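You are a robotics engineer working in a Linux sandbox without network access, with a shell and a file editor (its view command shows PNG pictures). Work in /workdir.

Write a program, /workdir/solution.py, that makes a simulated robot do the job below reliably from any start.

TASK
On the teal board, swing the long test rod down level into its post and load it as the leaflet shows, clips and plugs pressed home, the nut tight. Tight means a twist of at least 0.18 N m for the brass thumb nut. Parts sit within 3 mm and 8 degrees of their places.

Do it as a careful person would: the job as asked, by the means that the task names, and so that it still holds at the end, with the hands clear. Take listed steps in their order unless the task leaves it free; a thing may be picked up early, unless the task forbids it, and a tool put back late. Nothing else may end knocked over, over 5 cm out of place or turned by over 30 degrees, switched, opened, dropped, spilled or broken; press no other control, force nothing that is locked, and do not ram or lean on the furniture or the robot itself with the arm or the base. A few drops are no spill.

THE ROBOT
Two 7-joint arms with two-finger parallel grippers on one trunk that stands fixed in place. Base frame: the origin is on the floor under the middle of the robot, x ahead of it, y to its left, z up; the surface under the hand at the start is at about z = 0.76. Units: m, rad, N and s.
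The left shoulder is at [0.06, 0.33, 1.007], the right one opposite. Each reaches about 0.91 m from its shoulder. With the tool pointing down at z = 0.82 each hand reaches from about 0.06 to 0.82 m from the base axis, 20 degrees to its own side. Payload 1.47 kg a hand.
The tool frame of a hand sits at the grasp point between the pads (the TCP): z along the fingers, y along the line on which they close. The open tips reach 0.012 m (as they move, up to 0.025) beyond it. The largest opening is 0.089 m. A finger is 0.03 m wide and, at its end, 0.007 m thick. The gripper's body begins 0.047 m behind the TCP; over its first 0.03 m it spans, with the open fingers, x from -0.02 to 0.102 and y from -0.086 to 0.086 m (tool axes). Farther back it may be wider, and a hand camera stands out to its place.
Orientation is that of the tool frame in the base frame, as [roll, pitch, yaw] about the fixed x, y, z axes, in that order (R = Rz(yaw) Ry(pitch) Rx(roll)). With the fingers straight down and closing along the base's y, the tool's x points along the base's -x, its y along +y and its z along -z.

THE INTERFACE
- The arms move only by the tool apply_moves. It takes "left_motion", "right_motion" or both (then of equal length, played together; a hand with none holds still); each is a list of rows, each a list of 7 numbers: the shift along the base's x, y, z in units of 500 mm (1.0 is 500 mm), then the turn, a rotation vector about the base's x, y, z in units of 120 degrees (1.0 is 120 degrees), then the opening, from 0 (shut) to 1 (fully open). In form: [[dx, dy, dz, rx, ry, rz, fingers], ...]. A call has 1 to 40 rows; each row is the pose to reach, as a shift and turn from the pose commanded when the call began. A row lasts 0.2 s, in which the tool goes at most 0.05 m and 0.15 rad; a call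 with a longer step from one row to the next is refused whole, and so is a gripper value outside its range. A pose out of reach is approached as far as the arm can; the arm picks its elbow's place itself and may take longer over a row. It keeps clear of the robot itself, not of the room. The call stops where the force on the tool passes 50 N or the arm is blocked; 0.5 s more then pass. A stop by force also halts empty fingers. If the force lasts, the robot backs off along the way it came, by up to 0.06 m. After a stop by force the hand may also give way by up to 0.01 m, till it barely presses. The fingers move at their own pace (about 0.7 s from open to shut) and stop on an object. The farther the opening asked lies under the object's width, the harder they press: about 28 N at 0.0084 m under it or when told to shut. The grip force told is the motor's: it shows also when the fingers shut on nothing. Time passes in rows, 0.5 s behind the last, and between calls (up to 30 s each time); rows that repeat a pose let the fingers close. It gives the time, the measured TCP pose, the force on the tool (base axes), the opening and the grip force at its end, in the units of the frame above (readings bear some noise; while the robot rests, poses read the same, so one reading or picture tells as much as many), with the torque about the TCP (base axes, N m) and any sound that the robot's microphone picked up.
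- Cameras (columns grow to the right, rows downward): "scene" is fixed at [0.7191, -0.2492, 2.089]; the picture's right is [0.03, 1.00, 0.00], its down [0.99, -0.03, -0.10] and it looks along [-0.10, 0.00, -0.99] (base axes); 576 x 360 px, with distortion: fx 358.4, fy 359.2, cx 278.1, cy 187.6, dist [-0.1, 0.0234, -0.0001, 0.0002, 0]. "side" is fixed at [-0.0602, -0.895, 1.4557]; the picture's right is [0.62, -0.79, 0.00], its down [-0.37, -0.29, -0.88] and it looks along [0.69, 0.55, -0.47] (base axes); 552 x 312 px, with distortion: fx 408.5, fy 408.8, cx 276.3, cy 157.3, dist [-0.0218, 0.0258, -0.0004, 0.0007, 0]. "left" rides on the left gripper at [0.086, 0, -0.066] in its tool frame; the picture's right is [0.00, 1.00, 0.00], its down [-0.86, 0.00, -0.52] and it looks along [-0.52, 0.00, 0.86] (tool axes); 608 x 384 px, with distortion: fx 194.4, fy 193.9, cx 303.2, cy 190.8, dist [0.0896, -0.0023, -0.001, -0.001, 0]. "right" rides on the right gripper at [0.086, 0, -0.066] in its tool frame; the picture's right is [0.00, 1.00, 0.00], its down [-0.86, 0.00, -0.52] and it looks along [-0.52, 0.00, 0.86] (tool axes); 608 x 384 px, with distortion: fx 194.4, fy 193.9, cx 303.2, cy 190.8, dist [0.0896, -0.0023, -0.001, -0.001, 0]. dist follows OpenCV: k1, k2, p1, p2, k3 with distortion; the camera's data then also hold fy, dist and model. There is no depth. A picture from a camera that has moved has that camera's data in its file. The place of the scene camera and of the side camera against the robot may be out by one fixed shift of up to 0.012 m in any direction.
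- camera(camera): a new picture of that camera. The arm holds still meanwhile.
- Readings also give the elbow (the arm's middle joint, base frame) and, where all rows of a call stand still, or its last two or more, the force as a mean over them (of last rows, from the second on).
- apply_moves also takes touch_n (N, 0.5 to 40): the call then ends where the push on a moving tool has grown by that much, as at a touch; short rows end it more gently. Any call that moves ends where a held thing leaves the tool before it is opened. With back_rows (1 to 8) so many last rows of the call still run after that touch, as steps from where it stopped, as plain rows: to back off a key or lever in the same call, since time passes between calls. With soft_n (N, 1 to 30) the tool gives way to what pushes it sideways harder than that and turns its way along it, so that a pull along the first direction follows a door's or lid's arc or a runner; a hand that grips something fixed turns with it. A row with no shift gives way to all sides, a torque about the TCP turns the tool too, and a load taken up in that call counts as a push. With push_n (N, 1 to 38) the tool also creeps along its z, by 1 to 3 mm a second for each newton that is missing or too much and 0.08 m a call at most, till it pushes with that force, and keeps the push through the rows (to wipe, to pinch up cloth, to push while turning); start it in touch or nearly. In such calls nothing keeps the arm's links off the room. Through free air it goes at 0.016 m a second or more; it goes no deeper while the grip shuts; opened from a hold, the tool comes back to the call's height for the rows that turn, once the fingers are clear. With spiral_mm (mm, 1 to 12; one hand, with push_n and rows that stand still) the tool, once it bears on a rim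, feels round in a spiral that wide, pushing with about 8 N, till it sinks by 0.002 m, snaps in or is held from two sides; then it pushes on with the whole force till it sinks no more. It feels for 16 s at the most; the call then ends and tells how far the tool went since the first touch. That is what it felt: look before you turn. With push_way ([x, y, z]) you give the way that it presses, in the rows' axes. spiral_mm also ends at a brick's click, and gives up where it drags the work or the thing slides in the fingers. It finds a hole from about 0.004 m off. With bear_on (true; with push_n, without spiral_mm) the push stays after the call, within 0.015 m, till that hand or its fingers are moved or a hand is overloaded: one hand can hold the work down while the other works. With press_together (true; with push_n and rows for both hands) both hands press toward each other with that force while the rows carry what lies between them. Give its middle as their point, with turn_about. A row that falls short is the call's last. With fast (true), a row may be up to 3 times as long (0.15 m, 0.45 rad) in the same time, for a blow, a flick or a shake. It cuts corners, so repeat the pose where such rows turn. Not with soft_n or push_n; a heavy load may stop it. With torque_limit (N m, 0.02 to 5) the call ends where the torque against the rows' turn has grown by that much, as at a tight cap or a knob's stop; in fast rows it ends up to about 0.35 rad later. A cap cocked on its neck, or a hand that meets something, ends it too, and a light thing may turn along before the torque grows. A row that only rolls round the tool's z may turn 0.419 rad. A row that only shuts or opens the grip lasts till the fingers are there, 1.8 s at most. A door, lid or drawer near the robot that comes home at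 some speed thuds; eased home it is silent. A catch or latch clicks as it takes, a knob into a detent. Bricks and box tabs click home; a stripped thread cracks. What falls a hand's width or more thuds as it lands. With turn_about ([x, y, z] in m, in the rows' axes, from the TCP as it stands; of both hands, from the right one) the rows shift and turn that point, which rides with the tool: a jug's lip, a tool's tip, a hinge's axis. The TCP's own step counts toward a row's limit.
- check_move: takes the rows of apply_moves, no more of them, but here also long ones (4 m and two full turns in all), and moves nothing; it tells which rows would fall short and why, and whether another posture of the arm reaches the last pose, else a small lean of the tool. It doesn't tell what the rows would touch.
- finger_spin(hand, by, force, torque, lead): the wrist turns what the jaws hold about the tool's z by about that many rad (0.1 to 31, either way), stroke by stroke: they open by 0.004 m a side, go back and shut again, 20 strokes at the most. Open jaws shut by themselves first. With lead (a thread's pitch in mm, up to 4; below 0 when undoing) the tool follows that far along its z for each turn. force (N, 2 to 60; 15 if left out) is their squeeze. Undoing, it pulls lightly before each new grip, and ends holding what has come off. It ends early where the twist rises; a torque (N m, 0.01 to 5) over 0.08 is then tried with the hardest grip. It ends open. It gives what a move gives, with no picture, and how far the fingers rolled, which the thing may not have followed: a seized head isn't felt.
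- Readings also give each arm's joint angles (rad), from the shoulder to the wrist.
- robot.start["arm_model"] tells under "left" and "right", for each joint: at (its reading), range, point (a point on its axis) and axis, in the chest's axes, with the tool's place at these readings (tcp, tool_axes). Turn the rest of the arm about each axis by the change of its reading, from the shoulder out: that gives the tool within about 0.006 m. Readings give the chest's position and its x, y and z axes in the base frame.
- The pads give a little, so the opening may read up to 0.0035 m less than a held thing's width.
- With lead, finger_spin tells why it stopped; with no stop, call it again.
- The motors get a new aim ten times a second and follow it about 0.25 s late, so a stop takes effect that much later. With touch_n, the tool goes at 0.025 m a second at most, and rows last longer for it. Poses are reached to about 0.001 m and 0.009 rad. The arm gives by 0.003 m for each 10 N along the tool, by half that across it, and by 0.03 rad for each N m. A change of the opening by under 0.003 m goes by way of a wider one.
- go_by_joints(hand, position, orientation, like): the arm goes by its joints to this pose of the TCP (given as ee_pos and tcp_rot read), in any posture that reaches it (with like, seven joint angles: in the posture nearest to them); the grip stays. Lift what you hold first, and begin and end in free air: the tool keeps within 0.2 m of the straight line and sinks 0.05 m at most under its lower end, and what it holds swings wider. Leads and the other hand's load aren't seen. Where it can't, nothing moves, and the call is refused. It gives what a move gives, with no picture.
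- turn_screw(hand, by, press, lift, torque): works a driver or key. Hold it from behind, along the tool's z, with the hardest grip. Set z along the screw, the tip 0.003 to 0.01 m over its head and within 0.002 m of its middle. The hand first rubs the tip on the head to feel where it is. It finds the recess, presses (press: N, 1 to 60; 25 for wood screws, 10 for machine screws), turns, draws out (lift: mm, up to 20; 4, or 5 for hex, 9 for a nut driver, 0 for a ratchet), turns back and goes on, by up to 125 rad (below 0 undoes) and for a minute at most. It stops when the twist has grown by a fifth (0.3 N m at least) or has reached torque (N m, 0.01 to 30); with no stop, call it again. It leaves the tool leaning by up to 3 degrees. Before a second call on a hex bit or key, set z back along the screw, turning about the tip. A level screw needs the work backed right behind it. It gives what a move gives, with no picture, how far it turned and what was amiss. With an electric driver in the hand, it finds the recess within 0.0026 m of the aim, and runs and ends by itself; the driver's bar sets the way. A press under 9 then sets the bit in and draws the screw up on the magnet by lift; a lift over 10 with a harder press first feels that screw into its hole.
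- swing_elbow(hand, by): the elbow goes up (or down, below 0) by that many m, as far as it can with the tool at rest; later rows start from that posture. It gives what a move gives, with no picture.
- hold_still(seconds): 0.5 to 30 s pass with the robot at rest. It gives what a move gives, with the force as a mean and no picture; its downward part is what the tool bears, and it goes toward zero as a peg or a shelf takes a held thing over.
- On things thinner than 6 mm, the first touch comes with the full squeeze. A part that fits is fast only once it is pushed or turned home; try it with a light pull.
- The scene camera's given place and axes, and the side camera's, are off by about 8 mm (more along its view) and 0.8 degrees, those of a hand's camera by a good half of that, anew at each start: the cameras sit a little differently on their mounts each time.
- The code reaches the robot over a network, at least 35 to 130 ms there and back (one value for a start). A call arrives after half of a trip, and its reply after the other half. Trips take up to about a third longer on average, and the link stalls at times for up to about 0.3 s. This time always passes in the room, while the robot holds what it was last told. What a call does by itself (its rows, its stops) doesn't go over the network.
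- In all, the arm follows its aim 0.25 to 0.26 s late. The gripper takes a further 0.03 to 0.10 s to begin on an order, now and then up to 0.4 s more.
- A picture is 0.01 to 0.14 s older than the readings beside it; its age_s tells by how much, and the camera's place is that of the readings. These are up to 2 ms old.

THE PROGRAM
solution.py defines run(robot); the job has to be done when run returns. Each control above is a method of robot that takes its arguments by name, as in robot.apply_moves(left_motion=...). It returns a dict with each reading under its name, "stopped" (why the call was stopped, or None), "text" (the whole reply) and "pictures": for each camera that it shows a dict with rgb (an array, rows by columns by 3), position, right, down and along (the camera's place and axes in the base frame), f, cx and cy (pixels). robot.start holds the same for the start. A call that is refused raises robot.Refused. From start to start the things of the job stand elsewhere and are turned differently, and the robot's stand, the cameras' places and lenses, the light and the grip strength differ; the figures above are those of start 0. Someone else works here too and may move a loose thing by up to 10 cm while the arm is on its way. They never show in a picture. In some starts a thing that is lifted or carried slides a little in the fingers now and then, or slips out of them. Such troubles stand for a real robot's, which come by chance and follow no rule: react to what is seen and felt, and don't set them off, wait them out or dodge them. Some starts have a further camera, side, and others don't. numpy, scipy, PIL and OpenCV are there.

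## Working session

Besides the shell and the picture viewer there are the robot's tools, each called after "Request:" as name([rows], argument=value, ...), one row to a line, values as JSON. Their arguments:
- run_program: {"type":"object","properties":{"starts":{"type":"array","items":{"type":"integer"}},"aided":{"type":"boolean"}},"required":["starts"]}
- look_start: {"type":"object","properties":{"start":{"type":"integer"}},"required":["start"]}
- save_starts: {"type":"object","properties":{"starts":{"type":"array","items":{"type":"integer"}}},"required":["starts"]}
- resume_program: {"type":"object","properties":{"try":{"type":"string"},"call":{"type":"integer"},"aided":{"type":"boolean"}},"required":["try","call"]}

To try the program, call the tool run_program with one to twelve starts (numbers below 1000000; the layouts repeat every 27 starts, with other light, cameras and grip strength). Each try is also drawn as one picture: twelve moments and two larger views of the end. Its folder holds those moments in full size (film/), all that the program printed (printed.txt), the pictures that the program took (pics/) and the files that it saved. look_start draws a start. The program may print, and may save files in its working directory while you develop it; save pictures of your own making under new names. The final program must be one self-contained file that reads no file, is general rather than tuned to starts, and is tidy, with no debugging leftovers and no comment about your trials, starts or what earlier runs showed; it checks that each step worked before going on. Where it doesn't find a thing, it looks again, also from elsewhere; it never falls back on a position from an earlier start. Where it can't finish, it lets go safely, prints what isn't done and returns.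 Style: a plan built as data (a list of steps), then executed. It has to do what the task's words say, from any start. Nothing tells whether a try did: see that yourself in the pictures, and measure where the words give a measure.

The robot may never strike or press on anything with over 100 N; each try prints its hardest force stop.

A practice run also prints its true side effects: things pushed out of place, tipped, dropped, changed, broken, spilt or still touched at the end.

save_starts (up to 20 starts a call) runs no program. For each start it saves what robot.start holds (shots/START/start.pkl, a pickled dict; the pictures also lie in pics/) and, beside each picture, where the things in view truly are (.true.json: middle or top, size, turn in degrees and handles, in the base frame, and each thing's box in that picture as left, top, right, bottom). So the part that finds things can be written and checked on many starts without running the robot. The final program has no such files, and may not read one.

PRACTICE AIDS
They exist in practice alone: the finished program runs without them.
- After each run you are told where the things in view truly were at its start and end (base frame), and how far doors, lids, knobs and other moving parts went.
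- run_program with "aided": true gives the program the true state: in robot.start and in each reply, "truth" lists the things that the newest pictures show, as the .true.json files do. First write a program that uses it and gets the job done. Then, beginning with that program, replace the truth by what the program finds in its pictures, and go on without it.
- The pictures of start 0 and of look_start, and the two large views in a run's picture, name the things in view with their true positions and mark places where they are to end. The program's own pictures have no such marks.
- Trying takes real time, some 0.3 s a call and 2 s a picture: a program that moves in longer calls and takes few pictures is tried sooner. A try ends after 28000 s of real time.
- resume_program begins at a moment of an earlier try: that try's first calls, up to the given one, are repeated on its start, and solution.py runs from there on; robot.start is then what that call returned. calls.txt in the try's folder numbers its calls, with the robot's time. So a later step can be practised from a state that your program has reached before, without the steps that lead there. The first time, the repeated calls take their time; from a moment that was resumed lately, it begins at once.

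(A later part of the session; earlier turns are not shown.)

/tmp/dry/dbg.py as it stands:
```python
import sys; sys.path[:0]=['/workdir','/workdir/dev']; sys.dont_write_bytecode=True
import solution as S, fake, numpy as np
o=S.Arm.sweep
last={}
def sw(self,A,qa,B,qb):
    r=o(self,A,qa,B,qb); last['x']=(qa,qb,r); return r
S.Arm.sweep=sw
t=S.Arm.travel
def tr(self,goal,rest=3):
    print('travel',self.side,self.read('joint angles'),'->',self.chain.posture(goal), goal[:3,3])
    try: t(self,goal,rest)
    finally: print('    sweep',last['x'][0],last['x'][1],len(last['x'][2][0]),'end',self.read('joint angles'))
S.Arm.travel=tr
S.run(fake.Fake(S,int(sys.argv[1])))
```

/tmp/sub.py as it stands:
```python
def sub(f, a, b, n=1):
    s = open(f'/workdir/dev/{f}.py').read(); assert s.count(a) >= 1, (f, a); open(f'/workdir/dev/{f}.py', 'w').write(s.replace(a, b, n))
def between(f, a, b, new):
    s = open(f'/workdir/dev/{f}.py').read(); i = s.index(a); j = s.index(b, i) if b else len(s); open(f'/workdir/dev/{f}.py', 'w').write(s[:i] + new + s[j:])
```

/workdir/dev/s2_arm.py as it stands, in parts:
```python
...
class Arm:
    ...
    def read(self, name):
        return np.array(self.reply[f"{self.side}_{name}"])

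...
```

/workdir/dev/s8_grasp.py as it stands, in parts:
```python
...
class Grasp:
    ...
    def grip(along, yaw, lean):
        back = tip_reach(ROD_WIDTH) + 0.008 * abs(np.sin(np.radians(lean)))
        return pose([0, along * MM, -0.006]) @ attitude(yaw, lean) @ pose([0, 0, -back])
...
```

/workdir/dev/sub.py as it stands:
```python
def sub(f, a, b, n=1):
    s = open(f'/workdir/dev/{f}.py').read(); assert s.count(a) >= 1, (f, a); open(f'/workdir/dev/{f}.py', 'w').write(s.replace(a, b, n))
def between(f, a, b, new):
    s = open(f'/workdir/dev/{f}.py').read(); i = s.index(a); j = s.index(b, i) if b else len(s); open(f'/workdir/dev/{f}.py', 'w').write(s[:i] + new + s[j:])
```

```bash
cd /workdir; cat dev/build.sh; cat dev/s2_arm.py 2>/dev/null || cat dev/s2_arm*
```

```text
#!/bin/bash
# build.sh [dbg [extra python line]]
cd /workdir; cat dev/s[1-9]_*.py > solution.py
if [ "$1" = dbg ]; then cat dev/dbg.py >> solution.py; echo "$2" >> solution.py; fi
python3 -B -c "import solution" && wc -l solution.py

# ---------------------------------------------------------------- the robot

FULL_OPENING = 0.089
MARGIN = 0.014
LOADED_STEP = 0.015
CAMERA_MOUNT = pose([0.0865, 0, -0.0658], axes_from([-0.5171, 0, 0.8559], np.array([-0.8559, 0, -0.5171])))


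def tip_reach(opening):
    """How far the finger tips reach beyond the TCP; they swing forward as they close."""
    return np.sqrt(0.055 ** 2 - (opening / 2 - 0.009) ** 2) - 0.0299


def hand_boxes(opening):
    """The hand in its tool frame: two finger tips, eight more pieces of the fingers, then body, wrist and camera."""
    w, t = opening / 2 / MM, tip_reach(opening) / MM
    pieces = [(15.5, 0, 7.3, 0, 12), (15.5, 0, 13, 12, 38), (15.5, 0, 18, 38, 50), (15.5, 2, 29, 50, 68),
              (8, 15, 54 - 0.27 * w, 56, 90)]
    fingers = [box((-half, half), (s * (w + inner), s * (w + outer)), (t - far, t - near))
               for half, inner, outer, near, far in pieces for s in (1, -1)]
    return np.array(fingers + [
        box((-22, 30), (-53, 53), (-80, -47)), box((-34, 36), (-53, 53), (-150, -80)),
        box((-38, 38), (-53, 38), (-180, -150)), box((-38, 38), (-38, 38), (-285, -180)),
        box((-56, -28), (-18, 18), (-121, -80)), box((-18, 18), (-13, 13), (-32, -1), CAMERA_MOUNT),
        beam(np.array([0.035, 0, -0.123]), np.array([0.088, 0, -0.089]), 0.006)])


class Chain:
    """Kinematics of one arm, from the model that the robot gives."""

    def __init__(self, start, side):
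        model = start["arm_model"][side]
        chest = pose(start["chest position"], np.array(start["chest axes"]).T)
        self.zero = np.array(model["at"])
        self.low, self.high = np.array(model["range"]).T
        self.points = apply(chest, model["point"])
        self.axes = unit(model["axis"]) @ chest[:3, :3].T
        tool_axes = Rotation.from_matrix(np.array(model["tool_axes"]).T).as_matrix()
        self.tool = chest @ pose(model["tcp"], tool_axes)
        self.column = box((-80, 80), (-80, 80), (-400, 75), pose(self.points[0]))

    def forward(self, q):
        T, points, axes = np.eye(4), np.empty((7, 3)), np.empty((7, 3))
        for i, angle in enumerate(q - self.zero):
            points[i], axes[i] = T[:3, :3] @ self.points[i] + T[:3, 3], T[:3, :3] @ self.axes[i]
            R = rotation(self.axes[i] * angle)
            T = T @ pose(self.points[i] - R @ self.points[i], R)
        return T @ self.tool, points, axes

    def solve(self, goal, q, upright=0.0, rounds=25, endless_roll=False):
        """Joint angles near q that reach the goal, or None; `upright` pulls the elbow to the top."""
        slack = np.r_[np.zeros(6), 9.0 * endless_roll]
        low, high = self.low - slack, self.high + slack
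        for _ in range(rounds):
            T, points, axes = self.forward(q)
            miss = np.r_[goal[:3, 3] - T[:3, 3], 0.3 * cv2.Rodrigues(goal[:3, :3] @ T[:3, :3].T)[0][:, 0]]
            size = np.linalg.norm(miss)
            if size < 5e-4:
                return q
            J = np.vstack([np.cross(axes, T[:3, 3] - points).T, 0.3 * axes.T])
            pull = -upright * min(1.0, size * 20) * q * [0, 0, 1, 0, 0, 0, 0]
            for _ in range(2):
                step = pull + J.T @ np.linalg.solve(J @ J.T + 2e-4 * np.eye(6), miss - J @ pull)
                jammed = ((q <= low + 1e-6) & (step < 0)) | ((q >= high - 1e-6) & (step > 0))
                if not jammed.any():
                    break
                J = J * ~jammed
            q = np.clip(q + step / max(1.0, np.abs(step).max() / 0.5), low, high)
        return None

    def posture(self, goal):
        """The elbow-up posture for a tool pose, or None if there is none well inside the joint ranges."""
        wrist = goal[:3, 3] - 0.247 * goal[:3, 2] - self.points[0]
        if np.linalg.norm(wrist) > 0.74:
            return None
        q = np.array([np.arctan2(wrist[1], wrist[0]) * self.axes[0, 2], -0.1, 0, 2.0, 0, 1.0, 0])
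        T, _, axes = self.forward(q)
        q[6] = rotvec(goal[:3, :3] @ T[:3, :3].T) @ axes[6]
        q = self.solve(goal, q, upright=0.5, rounds=30, endless_roll=True)
        if q is None:
            return None
        q[6] = (q[6] + np.pi) % (2 * np.pi) - np.pi
        return q if self.slack(q) > 0 else None

    def track(self, path, q):
        """The postures that the arm goes through along a path, or None if it comes near the end of its range."""
        postures, least = [], np.minimum(self.margins(q), 0) - 0.1
        for T in path:
            q = self.solve(T, q, upright=0.5)
            if q is None or (self.margins(q) < least).any():
                return None
            postures.append(q)
        return postures

    def margins(self, q):
        """How far (rad) a posture lies inside each bound of the range in which the arm follows rows well."""
        return np.r_[q - self.low - 0.22, self.high - q - 0.22, q[3] - 0.6, q[5] - 0.25, 0.9 - abs(q[2])]

    def slack(self, q):
        return self.margins(q).min()

    def link_boxes(self, q):
        """The wrist, the forearm's end, which bulges to one side, and the rest of the forearm."""
        _, p, axes = self.forward(q)
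        forearm = pose(p[4], axes_from(axes[4] * np.sign(axes[4] @ (p[3] - p[4])), axes[5]))
        return np.array([beam(p[6], p[4], 0.05), box((-50, 50), (-98, 52), (-48, 200), forearm),
                         beam(apply(forearm, 0.2 * Z), p[3], 0.065)])


class Hold:
    """A part in a hand: its pose in the tool's frame, its width between the pads, and whether that pose is only rough."""

    def __init__(self, part, T, width, rough):
        self.part, self.T, self.width, self.rough = part, T, width, rough


class Arm:
    """One arm: its readings, straight moves, and planned travel among obstacles."""

    def __init__(self, robot, side, obstacles):
        self.robot, self.side, self.obstacles = robot, side, obstacles
        self.chain = Chain(robot.start, side)
        self.sign = 1 if side == "left" else -1
        self.home = pose([0.24, 0.46 * self.sign, 1.06]) @ attitude(90 * self.sign)
        self.reply = dict(robot.start, stopped=None)
        self.order = FULL_OPENING
        self.hold = None
        self.trail, self.failures = [], []
        self.clicks = 0

    def read(self, name):
        return np.array(self.reply[f"{self.side}_{name}"])

    @property
    def tool(self):
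        return pose(self.read("ee_pos"), Rotation.from_euler("xyz", self.read("tcp_rot")).as_matrix())

    @property
    def joints(self):
        """The joint angles; of the two sets that give the same shoulder, the one with the upper arm less twisted."""
        q = self.read("joint angles")
        if abs(q[2]) > np.pi / 2:
            q[:3] = q[0] - np.pi * np.sign(q[0]), -q[1], q[2] - np.pi * np.sign(q[2])
        return q

    @property
    def opening(self):
        return float(self.read("opening"))

    @property
    def parked(self):
        return apart(self.tool, self.home)[0] < 0.03

    @property
    def emptied(self):
        """Whether the last move ended with nothing between the fingers."""
        return self.opening < 0.003 or "left the" in (self.reply["stopped"] or "")

    @property
    def lost_grip(self):
        """Whether a held part has left the fingers, or has slid so that they hold it at another width."""
        return bool(self.hold) and (self.emptied or (abs(self.opening - self.hold.width) > 0.005 and not self.hold.rough))

    def body(self):
        """Boxes round the whole arm, with room to spare, for the other arm to keep away from."""
        upper_arm = beam(*self.chain.forward(self.joints)[1][[0, 3]], 0.09)
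        return np.concatenate([self.tool @ hand_boxes(self.opening), self.chain.link_boxes(self.joints), [upper_arm]])

    def rows(self, twists, **options):
        """Run rows given as twists from the commanded pose; returns why they stopped, if they did."""
        scale = np.repeat([0.5, np.radians(120)], 3)
        fingers = float(np.clip(self.order / FULL_OPENING, 0, 1))
        rows = [(np.asarray(twist) / scale).tolist() + [fingers] for twist in twists]
        self.reply = self.robot.apply_moves(**{f"{self.side}_motion": rows}, **options)
        self.clicks += bool(re.search("heard:.*(snap|click)", self.reply["text"]))
        return self.reply["stopped"]

    def push(self, force, seconds=0.6, **options):
        """Press straight down."""
        self.rows([np.zeros(6)] * round(seconds / 0.2), push_n=force, push_way=[0, 0, -1], **options)

    def follow(self, path, rest=0, **options):
        """Run a list of closely spaced poses that begins at the present one; with a load, in short calls that check the grip."""
        while len(path) > 1:
            far = [i for i, T in enumerate(path) if i > (10 if self.hold else 34) or apart(path[0], T)[1] > 150]
            count = far[0] if far else len(path)
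            twists = [offset(path[0], T) for T in path[1:count]]
            stopped = self.rows(twists + twists[-1:] * (rest if count == len(path) else 0), **options)
            if stopped or self.lost_grip:
                return stopped or "the grip changed"
            path = path[count - 1:]
        return None

    def straight(self, goal, step=0.04, rest=0, **options):
        return self.follow(finer([self.tool, goal], step), rest, **options)

    def settle(self, goal, within=0.3 * MM):
        """Take out what is left between the measured pose and the goal."""
        for _ in range(4):
            distance, angle = apart(self.tool, goal)
            if distance < within and angle < 0.3:
                break
            self.straight(goal, rest=3)

    def fingers(self, opening):
        self.order = opening
        self.rows([np.zeros(6)] * 3)

    def prepare(self, opening):
        """Open or shut the empty fingers, after leaving any place where they would meet something."""
        if abs(opening - self.order) < MM:
            return
        boxes = self.obstacles(self)
        swept = np.concatenate([hand_boxes(size)[:10] for size in np.linspace(self.opening, opening, 5)])
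        if gaps(self.tool @ swept, boxes).min() < 0.008:
            ways = [path for path, _ in self.exits(self.tool, self.joints, boxes, self.way_back())
                    if gaps(path[-1] @ swept, boxes).min() > 0.008]
            if not ways or self.follow(ways[0], rest=1):
                raise Trouble(f"no room for the {self.side} fingers")
        self.fingers(opening)

    def clearance(self, T, q, boxes):
        """The least gap between the boxes and the hand, with its load, and with its arm if a posture is given."""
        mine = [T @ hand_boxes(self.opening)]
        mine += [T @ self.hold.T @ self.hold.part.solids] if self.hold else []
        mine += [] if q is None else [self.chain.link_boxes(q)]
        return gaps(np.concatenate(mine), boxes).min()

    def sweep(self, A, qa, B, qb):
        """Poses and postures from A to B along a straight line in joint space."""
        ends = [offset(self.chain.forward(q)[0], T) for q, T in ((qa, A), (qb, B))]
        count = max(1, int(max(apart(A, B)[0] / 0.04, apart(A, B)[1] / 8)))
        while True:
            shares = np.linspace(0, 1, count + 1)
            joints = [qa + (qb - qa) * s for s in shares]
            path = [nudged(self.chain.forward(q)[0], ends[0] * (1 - s) + ends[1] * s)
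                    for q, s in zip(joints, shares)]
            steps = np.array([apart(a, b) for a, b in zip(path, path[1:])]).max(0) / [0.045, 8.0]
            if steps.max() <= 1:
                return path, joints
            count = int(count * steps.max()) + 1

    def way_back(self):
        return finer([self.tool, self.trail[-1]], 0.04)[1:] + self.trail[-2::-1] if self.trail else []

    def exits(self, T, q, boxes, trail=()):
        """Ways out of a pose into free air, short ones first, as (path, posture at its end)."""
        here = self.clearance(T, q, boxes)
        ways = unit([Z, -T[:3, 2], Z - T[:3, 2] - 1.5 * X, 0.3 * Z - X, 2 * Z + Y, 2 * Z - Y, 2 * Z + X])
        stride = 0.008 if self.hold else 0.025
        paths = [[shifted(T, way * stride * i) for i in range(1, 17)] for way in ways] + [list(trail)]
        found = [([T], q)] if here >= MARGIN else []
        for path in paths:
            at = q
            for i, step in enumerate(path, 1):
                at = self.chain.solve(step, at)
                gap = -1 if at is None else self.clearance(step, at, boxes)
                if gap < min(0.6 * MARGIN, here - 0.5 * MM):
                    break
                if (i % 3 == 2 or i == len(path)) and gap >= MARGIN:
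                    found.append(([T] + path[:i], at))
        return sorted(found, key=lambda item: len(item[0]))

    @staticmethod
    def pairs(ways_out, ways_in):
        return sorted(itertools.product(ways_out, ways_in), key=lambda ab: len(ab[0][0]) + len(ab[1][0]))

    def crossing(self, ways_out, ways_in, boxes, tries):
        """The shortest free path made of a way out, a sweep of the joints, and a way in."""
        for (out, qa), (back, qb) in self.pairs(ways_out, ways_in)[:tries]:
            path, joints = self.sweep(out[-1], qa, back[-1], qb)
            checks = list(zip(path, joints)) + [(nudged(a, offset(a, b) / 2), None) for a, b in zip(path, path[1:])]
            shuffled = np.random.default_rng(0).permutation(len(checks))
            if all(self.clearance(*checks[i], boxes) >= MARGIN for i in shuffled):
                return out[:-1] + path + back[-2::-1]
        return None

    def passable(self, path, q, boxes):
        """Whether the arm can follow a path from a posture without meeting anything."""
        postures = self.chain.track(path, q)
        return postures is not None and all(self.clearance(T, q, boxes) > 0.6 * MARGIN for T, q in zip(path, postures))

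    def route(self, goal, preferred):
        """A free path to the goal, or None: a preferred one, a direct one, or one by a high pose on the arm's own side."""
        q_goal = self.chain.posture(goal)
        if q_goal is None:
            return None
        boxes, start = self.obstacles(self), self.tool
        ways_out, ways_in = self.exits(start, self.joints, boxes, self.way_back()), self.exits(goal, q_goal, boxes)
        for (out, qa), (back, qb) in self.pairs(ways_out[:2], ways_in[:2])[::3] if preferred else ():
            path = preferred((out[-1], qa), (back[-1], qb), boxes)
            if path:
                return out[:-1] + path + back[-2::-1]
        path = self.crossing(ways_out, ways_in, boxes, 80)
        for place, yaw in itertools.product([(0.28, 0.22, 1.08), (0.36, 0.38, 1.14), (0.40, 0.1, 1.16)], (120, 200, 60, 270)):
            if path or not ways_out or not ways_in:
                break
            hub = pose(np.multiply(place, [1, self.sign, 1])) @ attitude(yaw * self.sign)
            via = [([hub], self.chain.posture(hub))]
            if via[0][1] is not None:
                first = self.crossing(ways_out, via, boxes, 25)
                last = first and self.crossing(via, ways_in, boxes, 25)
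                path = last and first + last[1:]
        return path

    def lift_elbow(self):
        """Bring an elbow that has sunk back to the top, where the routes expect it."""
        q = self.chain.posture(self.tool)
        sunk = 0 if q is None else self.chain.forward(q)[1][3, 2] - self.chain.forward(self.joints)[1][3, 2]
        if sunk > 0.015:
            self.reply = self.robot.swing_elbow(hand=self.side, by=float(sunk))

    def travel(self, goal, rest=3, preferred=None):
        for _ in range(2):
            path = self.route(goal, preferred)
            if path is None:
                self.failures.append(goal)
                raise Trouble(f"no free way for the {self.side} hand")
            stopped = self.follow(finer(path, LOADED_STEP) if self.hold else path, rest)
            self.trail = path[:1 + int(np.argmin([sum(apart(T, self.tool) * np.array([1, 0.003])) for T in path]))]
            if stopped:
                self.failures += [] if self.lost_grip else [goal]
                raise Trouble(f"the {self.side} hand was stopped on its way: {stopped}")
            self.lift_elbow()
            distance, angle = apart(self.tool, goal)
            if distance < 0.008 and angle < 3:
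                return
        self.failures.append(goal)
        raise Trouble(f"the {self.side} hand fell short of its goal")
```

```bash
cd /workdir; cat dev/s9_work.py
```

```text
# ---------------------------------------------------------------- doing the work

class Fitter(Bench):
    """The steps of the job. Each looks first at how things stand, so any of them can be tried again."""

    def is_home(self, part, T, above=0.0):
        """Whether a part is in its place, or no more than a given height straight above it."""
        home = self.board @ part.seat
        distance, angle = part.differ(T, shifted(home, Z * np.clip(T[2, 3] - home[2, 3], -0.002, above)))
        return distance < 0.0025 and angle < (12 if above else 7)

    def back_off(self, arm, opening, way):
        arm.fingers(opening)
        arm.hold = None
        arm.straight(shifted(arm.tool, 0.04 * way), rest=2, touch_n=15)

    def confirm(self, arm, part):
        """Make sure that a part still lies where it was found."""
        picture = self.picture(arm, part)
        T = sharpen([picture], part, self.places[part], (0.001,) * 3 + (0.02,) * 3)
        if picture.sees(apply(T, part.shape.hull)).mean() > 0.4 and shown(picture, part, T) < 0.4:
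            raise Trouble(f"the {part.name} is no longer where it was")

    def approach(self, arm, tool, width, part=None, leeway=0.0035):
        """Bring the open fingers round something, and shut them on it."""
        self.park(self.other(arm))
        arm.prepare(width + 2 * FINGER_PLAY)
        arm.travel(tool @ pose([0, 0, -0.05]))
        try:
            if part:
                self.confirm(arm, part)
            arm.settle(tool @ pose([0, 0, -0.05]), 0.5 * MM)
            if arm.straight(tool, rest=3, touch_n=4) is None:
                arm.settle(tool)
            if part:
                self.confirm(arm, part)
            if apart(arm.tool, tool)[0] > 0.003:
                arm.failures.append(tool)
                raise Trouble("something is in the fingers' way")
            arm.fingers(0)
            if not -leeway < arm.opening - width < 0.0035:
                arm.failures.append(tool)
                raise Trouble(f"the fingers shut to {arm.opening / MM:.0f} mm instead of {width / MM:.0f}")
        except Trouble:
            self.back_off(arm, width + 2 * FINGER_PLAY, -tool[:3, 2])
            raise

    def pick(self, part, arm, grasp):
        self.approach(arm, self.places[part] @ grasp.tool, grasp.width, part, 0.7 * grasp.width if grasp.rough else 0.0035)
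        start, planned = self.places.pop(part), inverse(grasp.tool) @ pose(grasp.tool[:3, 3])
        miss = offset(planned, inverse(arm.tool) @ start @ pose(grasp.tool[:3, 3]))
        T = nudged(planned, miss * [1, 0, 1, 0, 1, 0]) @ pose(-grasp.tool[:3, 3])
        arm.hold = Hold(part, T, arm.opening if grasp.rough else grasp.width, grasp.rough)
        self.rise(arm, 0.022 + part.entry * (part.differ(start, self.board @ part.seat)[0] < part.entry), 0.005)
        self.check_hold(arm)

    def rise(self, arm, most, step):
        """Go straight up, as far as there is room."""
        hand, boxes = arm.tool @ hand_boxes(arm.opening), self.boxes()
        least = min(MM, gaps(hand, boxes).min())
        heights = np.arange(0.006, most + MM, 0.004)
        heights = itertools.takewhile(lambda h: gaps(shifted(hand, h * Z), boxes).min() >= least, heights)
        arm.straight(shifted(arm.tool, max(heights, default=0.004) * Z), step=step, rest=2)

    def still_held(self, arm):
        """Raise if the part has left the fingers and must lie below, or has slid and may hang from its very top."""
        hold = arm.hold
        if arm.emptied:
            below, arm.hold = resting(hold.part, self.board, (arm.tool @ hold.T)[None])[0], None
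            arm.fingers(hold.width)
            self.rise(arm, 0.07, 0.02)
            self.places[hold.part] = below
            raise Trouble(f"the {hold.part.name} slipped out of the fingers")
        if arm.lost_grip:
            top, tips = apply(arm.tool @ hold.T, hold.part.shape.hull)[:, 2].max(), apply(arm.tool, tip_reach(0) * Z)[2]
            drop = max(0.0, top - tips)
            arm.hold = Hold(hold.part, inverse(arm.tool) @ shifted(arm.tool @ hold.T, -drop * Z), arm.opening, True)
            self.rise(arm, drop, 0.01)
            raise Trouble(f"the {hold.part.name} has slid in the fingers")

    def carry(self, arm, tool):
        """Take the held part to a tool pose, slowly and low over the board, so that it could not fall far."""
        try:
            arm.travel(tool, preferred=functools.partial(low_route, arm, self.board))
        finally:
            self.still_held(arm)

    def check_hold(self, arm):
        """See how the part sits between the pads now; returns how far it is from where it was thought to be."""
        self.still_held(arm)
        if arm.hold.rough:
            return 0.0
        part, picture = arm.hold.part, self.picture(arm)
        expected = picture.carrier @ arm.hold.T
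        T = fit_in_hand(picture, part, expected)
        if shown(picture, part, T) < 0.4:
            return 0.0
        arm.hold.T = inverse(picture.carrier) @ T
        return np.linalg.norm(apply(T, part.shape.hull) - apply(expected, part.shape.hull), axis=1).max()

    def hover(self, arm, goal, height):
        """Bring the held part to a height above a goal pose; returns the tool's pose for the goal itself."""
        for _ in range(4):
            tool = goal @ inverse(arm.hold.T)
            above = shifted(tool, height * Z)
            distance, angle = apart(arm.tool, above)
            if distance > 0.006 or angle > 6:
                if gaps(shifted(tool, (arm.hold.part.proud + 0.004) * Z) @ hand_boxes(arm.opening), self.boxes()).min() < 0:
                    raise Trouble(f"the {arm.hold.part.name} sits badly in the fingers")
                self.carry(arm, above)
            arm.settle(above)
            if self.check_hold(arm) < 0.0015:
                tool = goal @ inverse(arm.hold.T)
                arm.settle(shifted(tool, height * Z))
                return tool
        raise Trouble(f"the {arm.hold.part.name} does not stay put in the fingers")

    def lower(self, arm, depth):
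        """Go straight down to a height, or till the touch."""
        arm.straight(shifted(arm.tool, Z * (depth - arm.tool[2, 3])), step=0.005, rest=2, touch_n=3)
        self.still_held(arm)

    def let_go(self, arm):
        part, T = arm.hold.part, arm.tool @ arm.hold.T
        self.back_off(arm, arm.opening + 2 * FINGER_PLAY, Z)
        self.places[part] = T

    def set_down(self, arm, goal):
        self.lower(arm, self.hover(arm, goal, 0.02 if arm.hold.rough else 0.012)[2, 3] - 0.003)
        self.let_go(arm)

    def put_aside(self, arm):
        """Put down what a hand holds, however it sits in the fingers."""
        self.still_held(arm)
        part, boxes = arm.hold.part, self.boxes()
        turns = part.rests + [pose(R=(arm.tool @ arm.hold.T)[:3, :3])]
        stops = [(3.0 * (T is turns[-1]), stop) for spot in free_spots(self.board, boxes) for T in turns
                 for stop in alike(part, put_down(part, self.board, spot, [T]))]
        tools = [(cost, shifted(stop, 0.012 * Z) @ inverse(arm.hold.T)) for cost, stop in stops]
        options = [(cost + lean_cost(tool[2, 2]), [tool]) for cost, tool in tools]
        self.carry(arm, choose([arm], options, arm.hold.width, boxes)[1][0])
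        self.release(arm)

    def release(self, arm):
        """Lower the held part till it touches, and leave it there."""
        part = arm.hold.part
        self.lower(arm, TABLE)
        self.let_go(arm)
        self.places[part] = resting(part, self.board, self.places[part][None])[0]

    def insert(self, arm, goal):
        """Put the held part into its place, feeling for the way in, and press it as far home as this grip allows.

        Returns whether it was heard to snap in.
        """
        part, clicks = arm.hold.part, arm.clicks
        for aside in (0.0, 0.004, -0.004):
            tool = self.hover(arm, shifted(goal, -part.proud * Z), part.entry + 0.007)
            if aside:
                arm.settle(shifted(arm.tool, aside * unit(np.cross(tool[:3, 1], Z))))
            self.lower(arm, tool[2, 3] + part.proud - 0.002)
            if arm.tool[2, 3] - tool[2, 3] > part.proud + 0.0025 and arm.clicks == clicks:
                arm.push(12, spiral_mm=4)
                self.still_held(arm)
            if arm.tool[2, 3] - tool[2, 3] < max(part.proud + 0.003, part.entry / 2) or arm.clicks > clicks:
                break
            arm.straight(shifted(arm.tool, Z * (tool[2, 3] + part.entry + 0.007 - arm.tool[2, 3])), rest=2)
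        else:
            raise Trouble(f"the {part.name} does not go in")
        if part.push and not part.proud:
            arm.push(part.push, 1.6)
        self.let_go(arm)
        return arm.clicks > clicks

    def seen_in_seat(self, arm, part, heights):
        """Whether a picture from where the hand is shows a part in its place, or at one of these heights above it."""
        picture = self.picture(arm, part)
        T = in_seat([picture], part, self.board, heights)
        if shown(picture, part, T) < 0.6:
            return False
        self.places[part] = T
        return True

    def press(self, part):
        """Press a part home from above with shut fingers."""
        top = apply(self.board @ part.seat, [0, 0, part.shape.hull[:, 2].max()])
        options = [((lean / 15) ** 2, [pose(top + 0.012 * Z) @ attitude(yaw, lean) @ pose([0, 0, -tip_reach(0)])])
                   for yaw in range(0, 360, 15) for lean in (0, 8, -8, 16, -16)]
        arm, (tool,) = choose(self.arms, options, 0.0, self.boxes(part), 0.0)
        self.park(self.other(arm))
        arm.prepare(0.0)
        arm.travel(shifted(tool, 0.01 * Z))
        clicks = arm.clicks
        arm.straight(shifted(tool, -0.014 * Z), step=0.005, rest=2, touch_n=4)
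        arm.push(part.push, 4.0)
        tips = apply(arm.tool, [[x, 0, tip_reach(0)] for x in (-0.01, 0.01)])
        arm.straight(shifted(arm.tool, 0.04 * Z), rest=2)
        if arm.clicks == clicks and abs(tips[:, 2].min() - top[2]) > 0.002:
            raise Trouble(f"the {part.name} is not pressed home")
        if not self.seen_in_seat(arm, part, [0.0]) and not self.is_home(part, self.find(part)):
            raise Trouble(f"the {part.name} has not stayed in its place")

    def fit(self, part):
        """Bring a part to its place, by way of fresh grips where one won't do, and see that it is home."""
        play, snapped = (part.entry - 0.003 if part.push or part.proud else 0.0), False
        for _ in range(7):
            if self.is_home(part, self.find(part), play):
                break
            carry, direct = plan_move(self.arms, part, self.places[part], self.board, self.boxes(part))
            if carry is None:
                raise Trouble(f"no hand can get at the {part.name}")
            self.pick(part, carry.arm, carry.grasp)
            if not direct:
                self.set_down(carry.arm, carry.goal)
                continue
            snapped = self.insert(carry.arm, carry.goal)
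            if self.seen_in_seat(carry.arm, part, [0.0] if snapped else np.arange(0, play + MM, MM)):
                break
        else:
            raise Trouble(f"the {part.name} is not in its place")
        if part.push and (part.proud or not snapped):
            self.press(part)

    def see_rod(self):
        tip = apply(self.rod(self.rod_angle), [0, 0.27, 0])
        for distance in (0.13, 0.25):
            angle = self.measure_rod(self.look(ROD_END, tip, distance, lambda yaws, ways: 6 * (1 + ways[:, 0])))
            if angle is not None:
                self.rod_angle = angle
                return angle
        raise Trouble("the rod's end is not in view")

    def lead_rod(self, start):
        """Take the rod beyond the post, lead it down its arc and press it in; or, if no arm can, lead it most of the way."""
        def tools(grip, first, last, count):
            return [self.rod(angle) @ grip for angle in np.linspace(first, last, count)]
        options = [(2 * lean_cost(grip[2, 2]) + 3 * bool(end), tools(grip, start, end, 6)) for grip, end in rod_grips(start)]
        arm, chosen = choose(self.arms, options, ROD_WIDTH, self.boxes(ROD_END))
        grip = inverse(self.rod(start)) @ chosen[0]
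        self.approach(arm, chosen[0], ROD_WIDTH)
        stopped = arm.follow(tools(grip, start, min(start, OVER_POST), 24), rest=2, soft_n=15)
        if not stopped and np.allclose(chosen[-1], self.rod(0) @ grip):
            arm.follow(tools(grip, min(start, OVER_POST), -0.8, 10), rest=2, touch_n=8)
            if apart(arm.tool, chosen[-1])[0] < 0.012:
                arm.push(10, 1.6)
        self.rod_angle = min(np.arange(0, 60, 0.5), key=lambda angle: apart(self.rod(angle) @ grip, arm.tool)[0])
        self.back_off(arm, ROD_WIDTH + 2 * FINGER_PLAY, -arm.tool[:3, 2])

    def swing_rod(self):
        angle = self.see_rod()
        for _ in range(3):
            self.lead_rod(angle)
            angle = self.see_rod()
            if abs(angle) <= 0.5:
                self.rod_angle = 0.0
                return
        raise Trouble("the rod is not level in its post")

    def resists(self, arm, torque):
        """Whether the thing between the open fingers bears this twist when they turn it on with their hardest grip."""
        opening, back = arm.order, np.outer(np.arange(1, 9) / 10, np.r_[0, 0, 0, Z])
        arm.rows(back[[3, 7, 7]])
        arm.fingers(0)
        stopped = arm.rows(-back, torque_limit=torque)
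        arm.fingers(opening)
        return "torque" in (stopped or "")

    def tighten_nut(self):
        """Take the nut squarely from above and run it down the pin till it is tight."""
        if not self.is_home(NUT, self.places.get(NUT, np.eye(4)), NUT.entry - 0.003):
            self.fit(NUT)
        width = NUT.holds[0][1] * MM
        lowest = apply(self.board @ NUT.seat, Z * (0.0055 + tip_reach(width)))
        first = lowest + Z * np.clip(self.places[NUT][2, 3] - NUT.seat[2, 3], 0, NUT.proud)
        options = [(0.0, [pose(first) @ attitude(yaw)]) for yaw in range(0, 360, 15)]
        arm, (tool,) = choose(self.arms, options, width, self.boxes(NUT))
        self.approach(arm, tool, width)
        arm.push(6)
        arm.order, tight = width + 2 * FINGER_PLAY, 0
        for _ in range(7):
            angle = 8 if tight else 20
            arm.reply = self.robot.finger_spin(hand=arm.side, by=angle, force=15, torque=NUT_TORQUE, lead=NUT_PITCH)
            arm.straight(pose([*lowest[:2], max(lowest[2], arm.tool[2, 3])], arm.tool[:3, :3]), rest=2)
            tight = tight + 1 if self.resists(arm, TIGHT) else 0
            if tight == 2:
                break
        self.back_off(arm, arm.order, Z)
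        self.places[NUT] = self.board @ NUT.seat
        if not self.is_home(NUT, self.find(NUT)) or tight < 2:
            raise Trouble("the nut is not tight on the weights")

    def clear_hands(self):
        for arm in self.arms:
            if arm.hold:
                with contextlib.suppress(Trouble):
                    self.put_aside(arm)
            if arm.hold:
                self.release(arm)

    def withdraw(self):
        for arm in sorted(self.arms, key=lambda arm: arm.tool[2, 3]):
            self.park(arm)


NUT_TORQUE, TIGHT, NUT_PITCH = 0.3, 0.21, 1.25
TRIES = 10
PLAN = [("find the board and the parts", Fitter.survey),
        ("press the rest post into its socket", Fitter.fit, POST),
        ("swing the rod down into the post", Fitter.swing_rod),
        ("clip the bubble level onto the rod", Fitter.fit, LEVEL),
        ("clip the saddle onto the rod's end", Fitter.fit, SADDLE),
        ("put the large weight on the saddle", Fitter.fit, LARGE),
        ("put the medium weight on it", Fitter.fit, MEDIUM),
        ("put the small weight on it", Fitter.fit, SMALL),
        ("put the thumb nut on the pin", Fitter.fit, NUT),
        ("tighten the thumb nut", Fitter.tighten_nut),
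        ("press the power plug into its socket", Fitter.fit, PLUG),
        ("take the hands clear", Fitter.withdraw)]


def attempt(fitter, title, step, *arguments):
    """Try a step till it works, putting down whatever is held after each failure; returns whether it did work."""
    setbacks = (Trouble, fitter.robot.Refused, ValueError)
    for _ in range(TRIES):
        try:
            step(fitter, *arguments)
            print("done:", title)
            return True
        except setbacks as trouble:
            print(f"trouble ({title}): {trouble}")
            with contextlib.suppress(*setbacks):
                fitter.clear_hands()
    return False


def run(robot):
    fitter = Fitter(robot)
    for i, step in enumerate(PLAN):
        if not attempt(fitter, *step):
            print("NOT DONE:", "; ".join(title for title, *_ in PLAN[i:-1]) or step[0])
            if fitter.board is not None:
                attempt(fitter, *PLAN[-1])
            return
```

```bash
cd /workdir; awk 'length>128{print FILENAME": "FNR": "length}' dev/s[1-9]_*.py; dev/build.sh dbg; cat dev/dbg.py | head -120
```

```text
dev/s2_arm.py: 184: 129
2207 solution.py


# ================================================================ DEV ONLY
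import pickle, time, traceback
np.set_printoptions(precision=2, suppress=True, linewidth=200)
PARTS = [POST, LEVEL, SADDLE, LARGE, MEDIUM, SMALL, NUT, PLUG]
_S = {'f': None, 'n': 0, 't': 0.0, 'calls': 0, 'log': []}
def _rel(part, T):
    f = _S['f']; c = apply(inverse(f.board) @ T, part.middle) * 1000; d, a = part.differ(T, f.board @ part.seat) if part.seat is not None else (1, 0)
    if d < .02: return 'seat+%s a%.1f' % ((apply(T, part.middle) - apply(f.board @ part.seat, part.middle)) * 1000, a)
    return '%s tilt %.0f' % (c.round(), np.degrees(np.arccos(np.clip(T[2, 2], -1, 1))))
_TRUE = {'rest post': 'forked rest post', 'bubble level': 'clip-on bubble level', 'large weight': 'large test weight', 'medium weight': 'medium test weight', 'small weight': 'small test weight', 'thumb nut': 'brass thumb nut', 'power plug': 'power link plug', 'weight saddle': 'weight saddle'}
def _true(part, T, axes=np.eye(3)):
    t = [t for t in _S.get('truth') or [] if t['name'] == _TRUE.get(part.name)]
    return 'TRUE-est %s tilt %+.0f' % (((t[0]['centre'] - apply(T, part.middle)) @ axes * 1000).round(1), t[0].get('tilt', 0) - np.degrees(np.arccos(min(1, T[2, 2])))) if t else ''
_print = print
def _say(*a):
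    with open('debug.txt', 'a') as out: _print('  [%.0f #%d p%d]' % (_S['t'], _S['calls'], _S['n']), *a, file=out)
def print(*a):
    with open('debug.txt', 'a') as out: _print(*a, file=out)
    if not a[0].startswith('done'): _print(*[str(x)[:150] if 'Traceback' not in str(x) else x for x in a], flush=True)
def _wrap(owner, name, after):
    old = getattr(owner, name) if isinstance(owner, type) else globals()[name]
    def new(*a, **k):
        r = old(*a, **k); after(r, *a, **k); return r
    setattr(owner, name, new) if isinstance(owner, type) else globals().__setitem__(name, new)
def _state(f):
    return {'board': f.board, 'easel': f.easel, 'rod': f.rod_angle, 'places': {p.name: T for p, T in f.places.items()}, 'mounts': {a.side: m for a, m in f.mounts.items()},
            'hold': {a.side: a.hold and (a.hold.part.name, a.hold.T, a.hold.width, a.hold.rough) for a in f.arms}, 'order': {a.side: a.order for a in f.arms},
            'reply': {a.side: {k: v for k, v in a.reply.items() if k not in ('pictures', 'arm_model')} for a in f.arms}, 'calls': _S['calls']}
def _picture(p, f, arm, subject=None):
    _S['calls'] += 1; _S['n'] += 1; p.number = _S['n']
    _S['log'].append(dict(_state(f), n=_S['n'], side=arm.side, subject=subject and subject.name, carrier=p.carrier, hand=p.hand, blockers=p.blockers, fits=[], truth=_S.get('truth'),
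                          jpg=cv2.imencode('.png', np.uint8(p.rgb))[1], focal=p.focal, centre=p.centre, lens=p.lens))
def _shown(r, p, part, T):
    if hasattr(p, 'number'): _S['log'][p.number - 1]['fits'].append((part.name, T, r))
def _rows(r, arm, twists, **k):
    _S['calls'] += 1; _S['t'] = arm.reply.get('time', 0)
    extra = [l for l in arm.reply['text'].splitlines() if not l.startswith(('left_', 'right_', 'time', 'chest', 'left joints', 'right joints')) and l.strip()]
    if r or 'push_n' in k or any('heard' in l for l in extra):
        h = arm.hold
        _say(arm.side, {a: b for a, b in k.items() if a != 'push_way'}, 'F', arm.read('wrist_force'), 'w%.1f' % (arm.opening * 1000), _rel(h.part, arm.tool @ h.T) if h else (arm.tool[:3, 3] - _S['f'].board[:3, 3]) * 1000, '|', ' / '.join(extra)[:260])
_wrap(Bench, 'picture', _picture); _wrap(None, 'shown', _shown); _wrap(Arm, 'rows', _rows)
def _last(k): return ','.join('%.2f' % e['fits'][-1][2] for e in _S['log'][-k:] if e['fits'])
_wrap(Bench, 'survey', lambda r, f: _say('board', f.board[:2, 3] * 1000, *['%s %s;' % (p.name[-6:], _rel(p, T)) for p, T in f.places.items()]))
_wrap(Bench, 'inspect', lambda r, f, part, g: _say('inspect', part.name, _rel(part, g), '->', r is not None and _rel(part, r), _last(2), _true(part, g if r is None else r)))
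_wrap(Bench, 'measure_rod', lambda r, f, p: _say('rod', r, _last(1)))
_wrap(None, 'plan_move', lambda r, *a: r[0] and _say('plan', 'ROUGH' * r[0].grasp.rough, r[0].arm.side, '%.1f' % r[0].cost, np.round(r[0].grasp.kind, 3), 'direct' if r[1] else 'stage ' + _rel(a[1], r[0].goal)))
_wrap(Fitter, 'check_hold', lambda r, f, arm: _say('hold moved %.1f' % (r * 1000), _last(1), 'w%.1f' % (arm.opening * 1000), _true(arm.hold.part, arm.tool @ arm.hold.T, arm.tool[:3, :3])))
_wrap(Fitter, 'seen_in_seat', lambda r, f, arm, part, h: _say('seen in seat', r, _rel(part, f.places[part]), _last(1), _true(part, f.places[part])))
_wrap(Fitter, 'resists', lambda r, f, arm, t: _S.__setitem__('calls', _S['calls'] + 1) or _say('resists', r, [t['yaw'] for t in _S['f'].robot.camera(camera=arm.side).get('truth') or [] if 'nut' in t['name']], 'J7', arm.read('joint angles')[6]))
_wrap(Fitter, 'confirm', lambda r, f, arm, part: _say('confirm', _last(1)))
_wrap(Fitter, 'is_home', lambda r, f, part, T, above=0: part.differ(T, f.board @ part.seat)[0] < .02 and _say('home?', part.name, r, _rel(part, T), _last(1)))
_wrap(None, 'low_route', lambda r, *a: r or _say('NO LOW ROUTE'))
_wrap(Arm, 'route', lambda r, arm, goal, pref: arm.hold and _say('route', r and '%d rows, risk max %.2f' % (len(r), fall_risk(_S['f'].board, np.array([apply(T @ arm.hold.T, arm.hold.part.middle) for T in r])).max())))
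_init = Bench.__init__
def _new_init(f, robot):
    _S['f'] = f
    if RESUME:
        robot.start['arm_model'] = pickle.load(open('/workdir/shots/%d/start.pkl' % RESUME['layout'], 'rb'))['arm_model']
    _init(f, robot)
    spin, cam = robot.finger_spin, robot.camera
    def camera(**k):
        r = cam(**k); _S['truth'] = r.get('truth'); return r
    robot.camera = camera
    def finger_spin(**k):
        r = spin(**k); _S['calls'] += 1
        _say('spin', (np.array(r[k['hand'] + '_ee_pos']) - f.board[:3, 3]) * 1000, ' / '.join(l for l in r['text'].splitlines() if not l.startswith(('left_', 'right_', 'time', 'chest', 'left joints', 'right joints')))[:260]); return r
    robot.finger_spin = finger_spin
    swing = robot.swing_elbow
    def swing_elbow(**k):
        a = getattr(f, k['hand']); q, T, el = a.read('joint angles'), a.tool, a.read('elbow'); r = swing(**k); _S['calls'] += 1
        _say('swing', k['hand'], 'by %.0f got %.0f' % (k['by'] * 1000, 1000 * (r[k['hand'] + '_elbow'][2] - el[2])), q, np.array(r[k['hand'] + '_joint angles']), 'moved %.1f' % (1000 * np.linalg.norm(r[k['hand'] + '_ee_pos'] - T[:3, 3])), 'dt %.1f' % (r['time'] - a.reply['time']), bool(a.hold), r['stopped'], r['text'].splitlines()[0][:90]); return r
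    robot.swing_elbow = swing_elbow
    if RESUME:
        e = pickle.load(open(RESUME['log'], 'rb'))[RESUME['picture'] - 1]; by = {p.name: p for p in PARTS}
        f.board, f.easel, f.rod_angle, f.places = e['board'], e['easel'], e['rod'], {by[n]: T for n, T in e['places'].items()}
        for a in f.arms:
            f.mounts[a], a.order = e['mounts'][a.side], e['order'][a.side]; h = e['hold'][a.side]; a.hold = h and Hold(by[h[0]], *h[1:])
        _S['calls'] = e['calls']
Bench.__init__ = _new_init
RESUME = None
_run = run
def run(robot):
    if RESUME: PLAN[:] = [PLAN[i] for i in RESUME['steps']] if 'steps' in RESUME else PLAN[RESUME['step']:RESUME.get('until')]
    try: _run(robot)
    except Exception: print(traceback.format_exc())
    finally: pickle.dump(_S['log'], open('log.pk', 'wb'))
```

```bash
cd /workdir; python3 - <<'E'
exec(open('/workdir/dev/sub.py').read())
sub('s2_arm','''        """Run a list of closely spaced poses that begins at the present one; with a load, in short calls that check the grip."""''','''        """Run closely spaced poses that begin at the present one; with a load, in short calls that check the grip."""''')
E
dev/build.sh dbg
```

```text
2207 solution.py
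```

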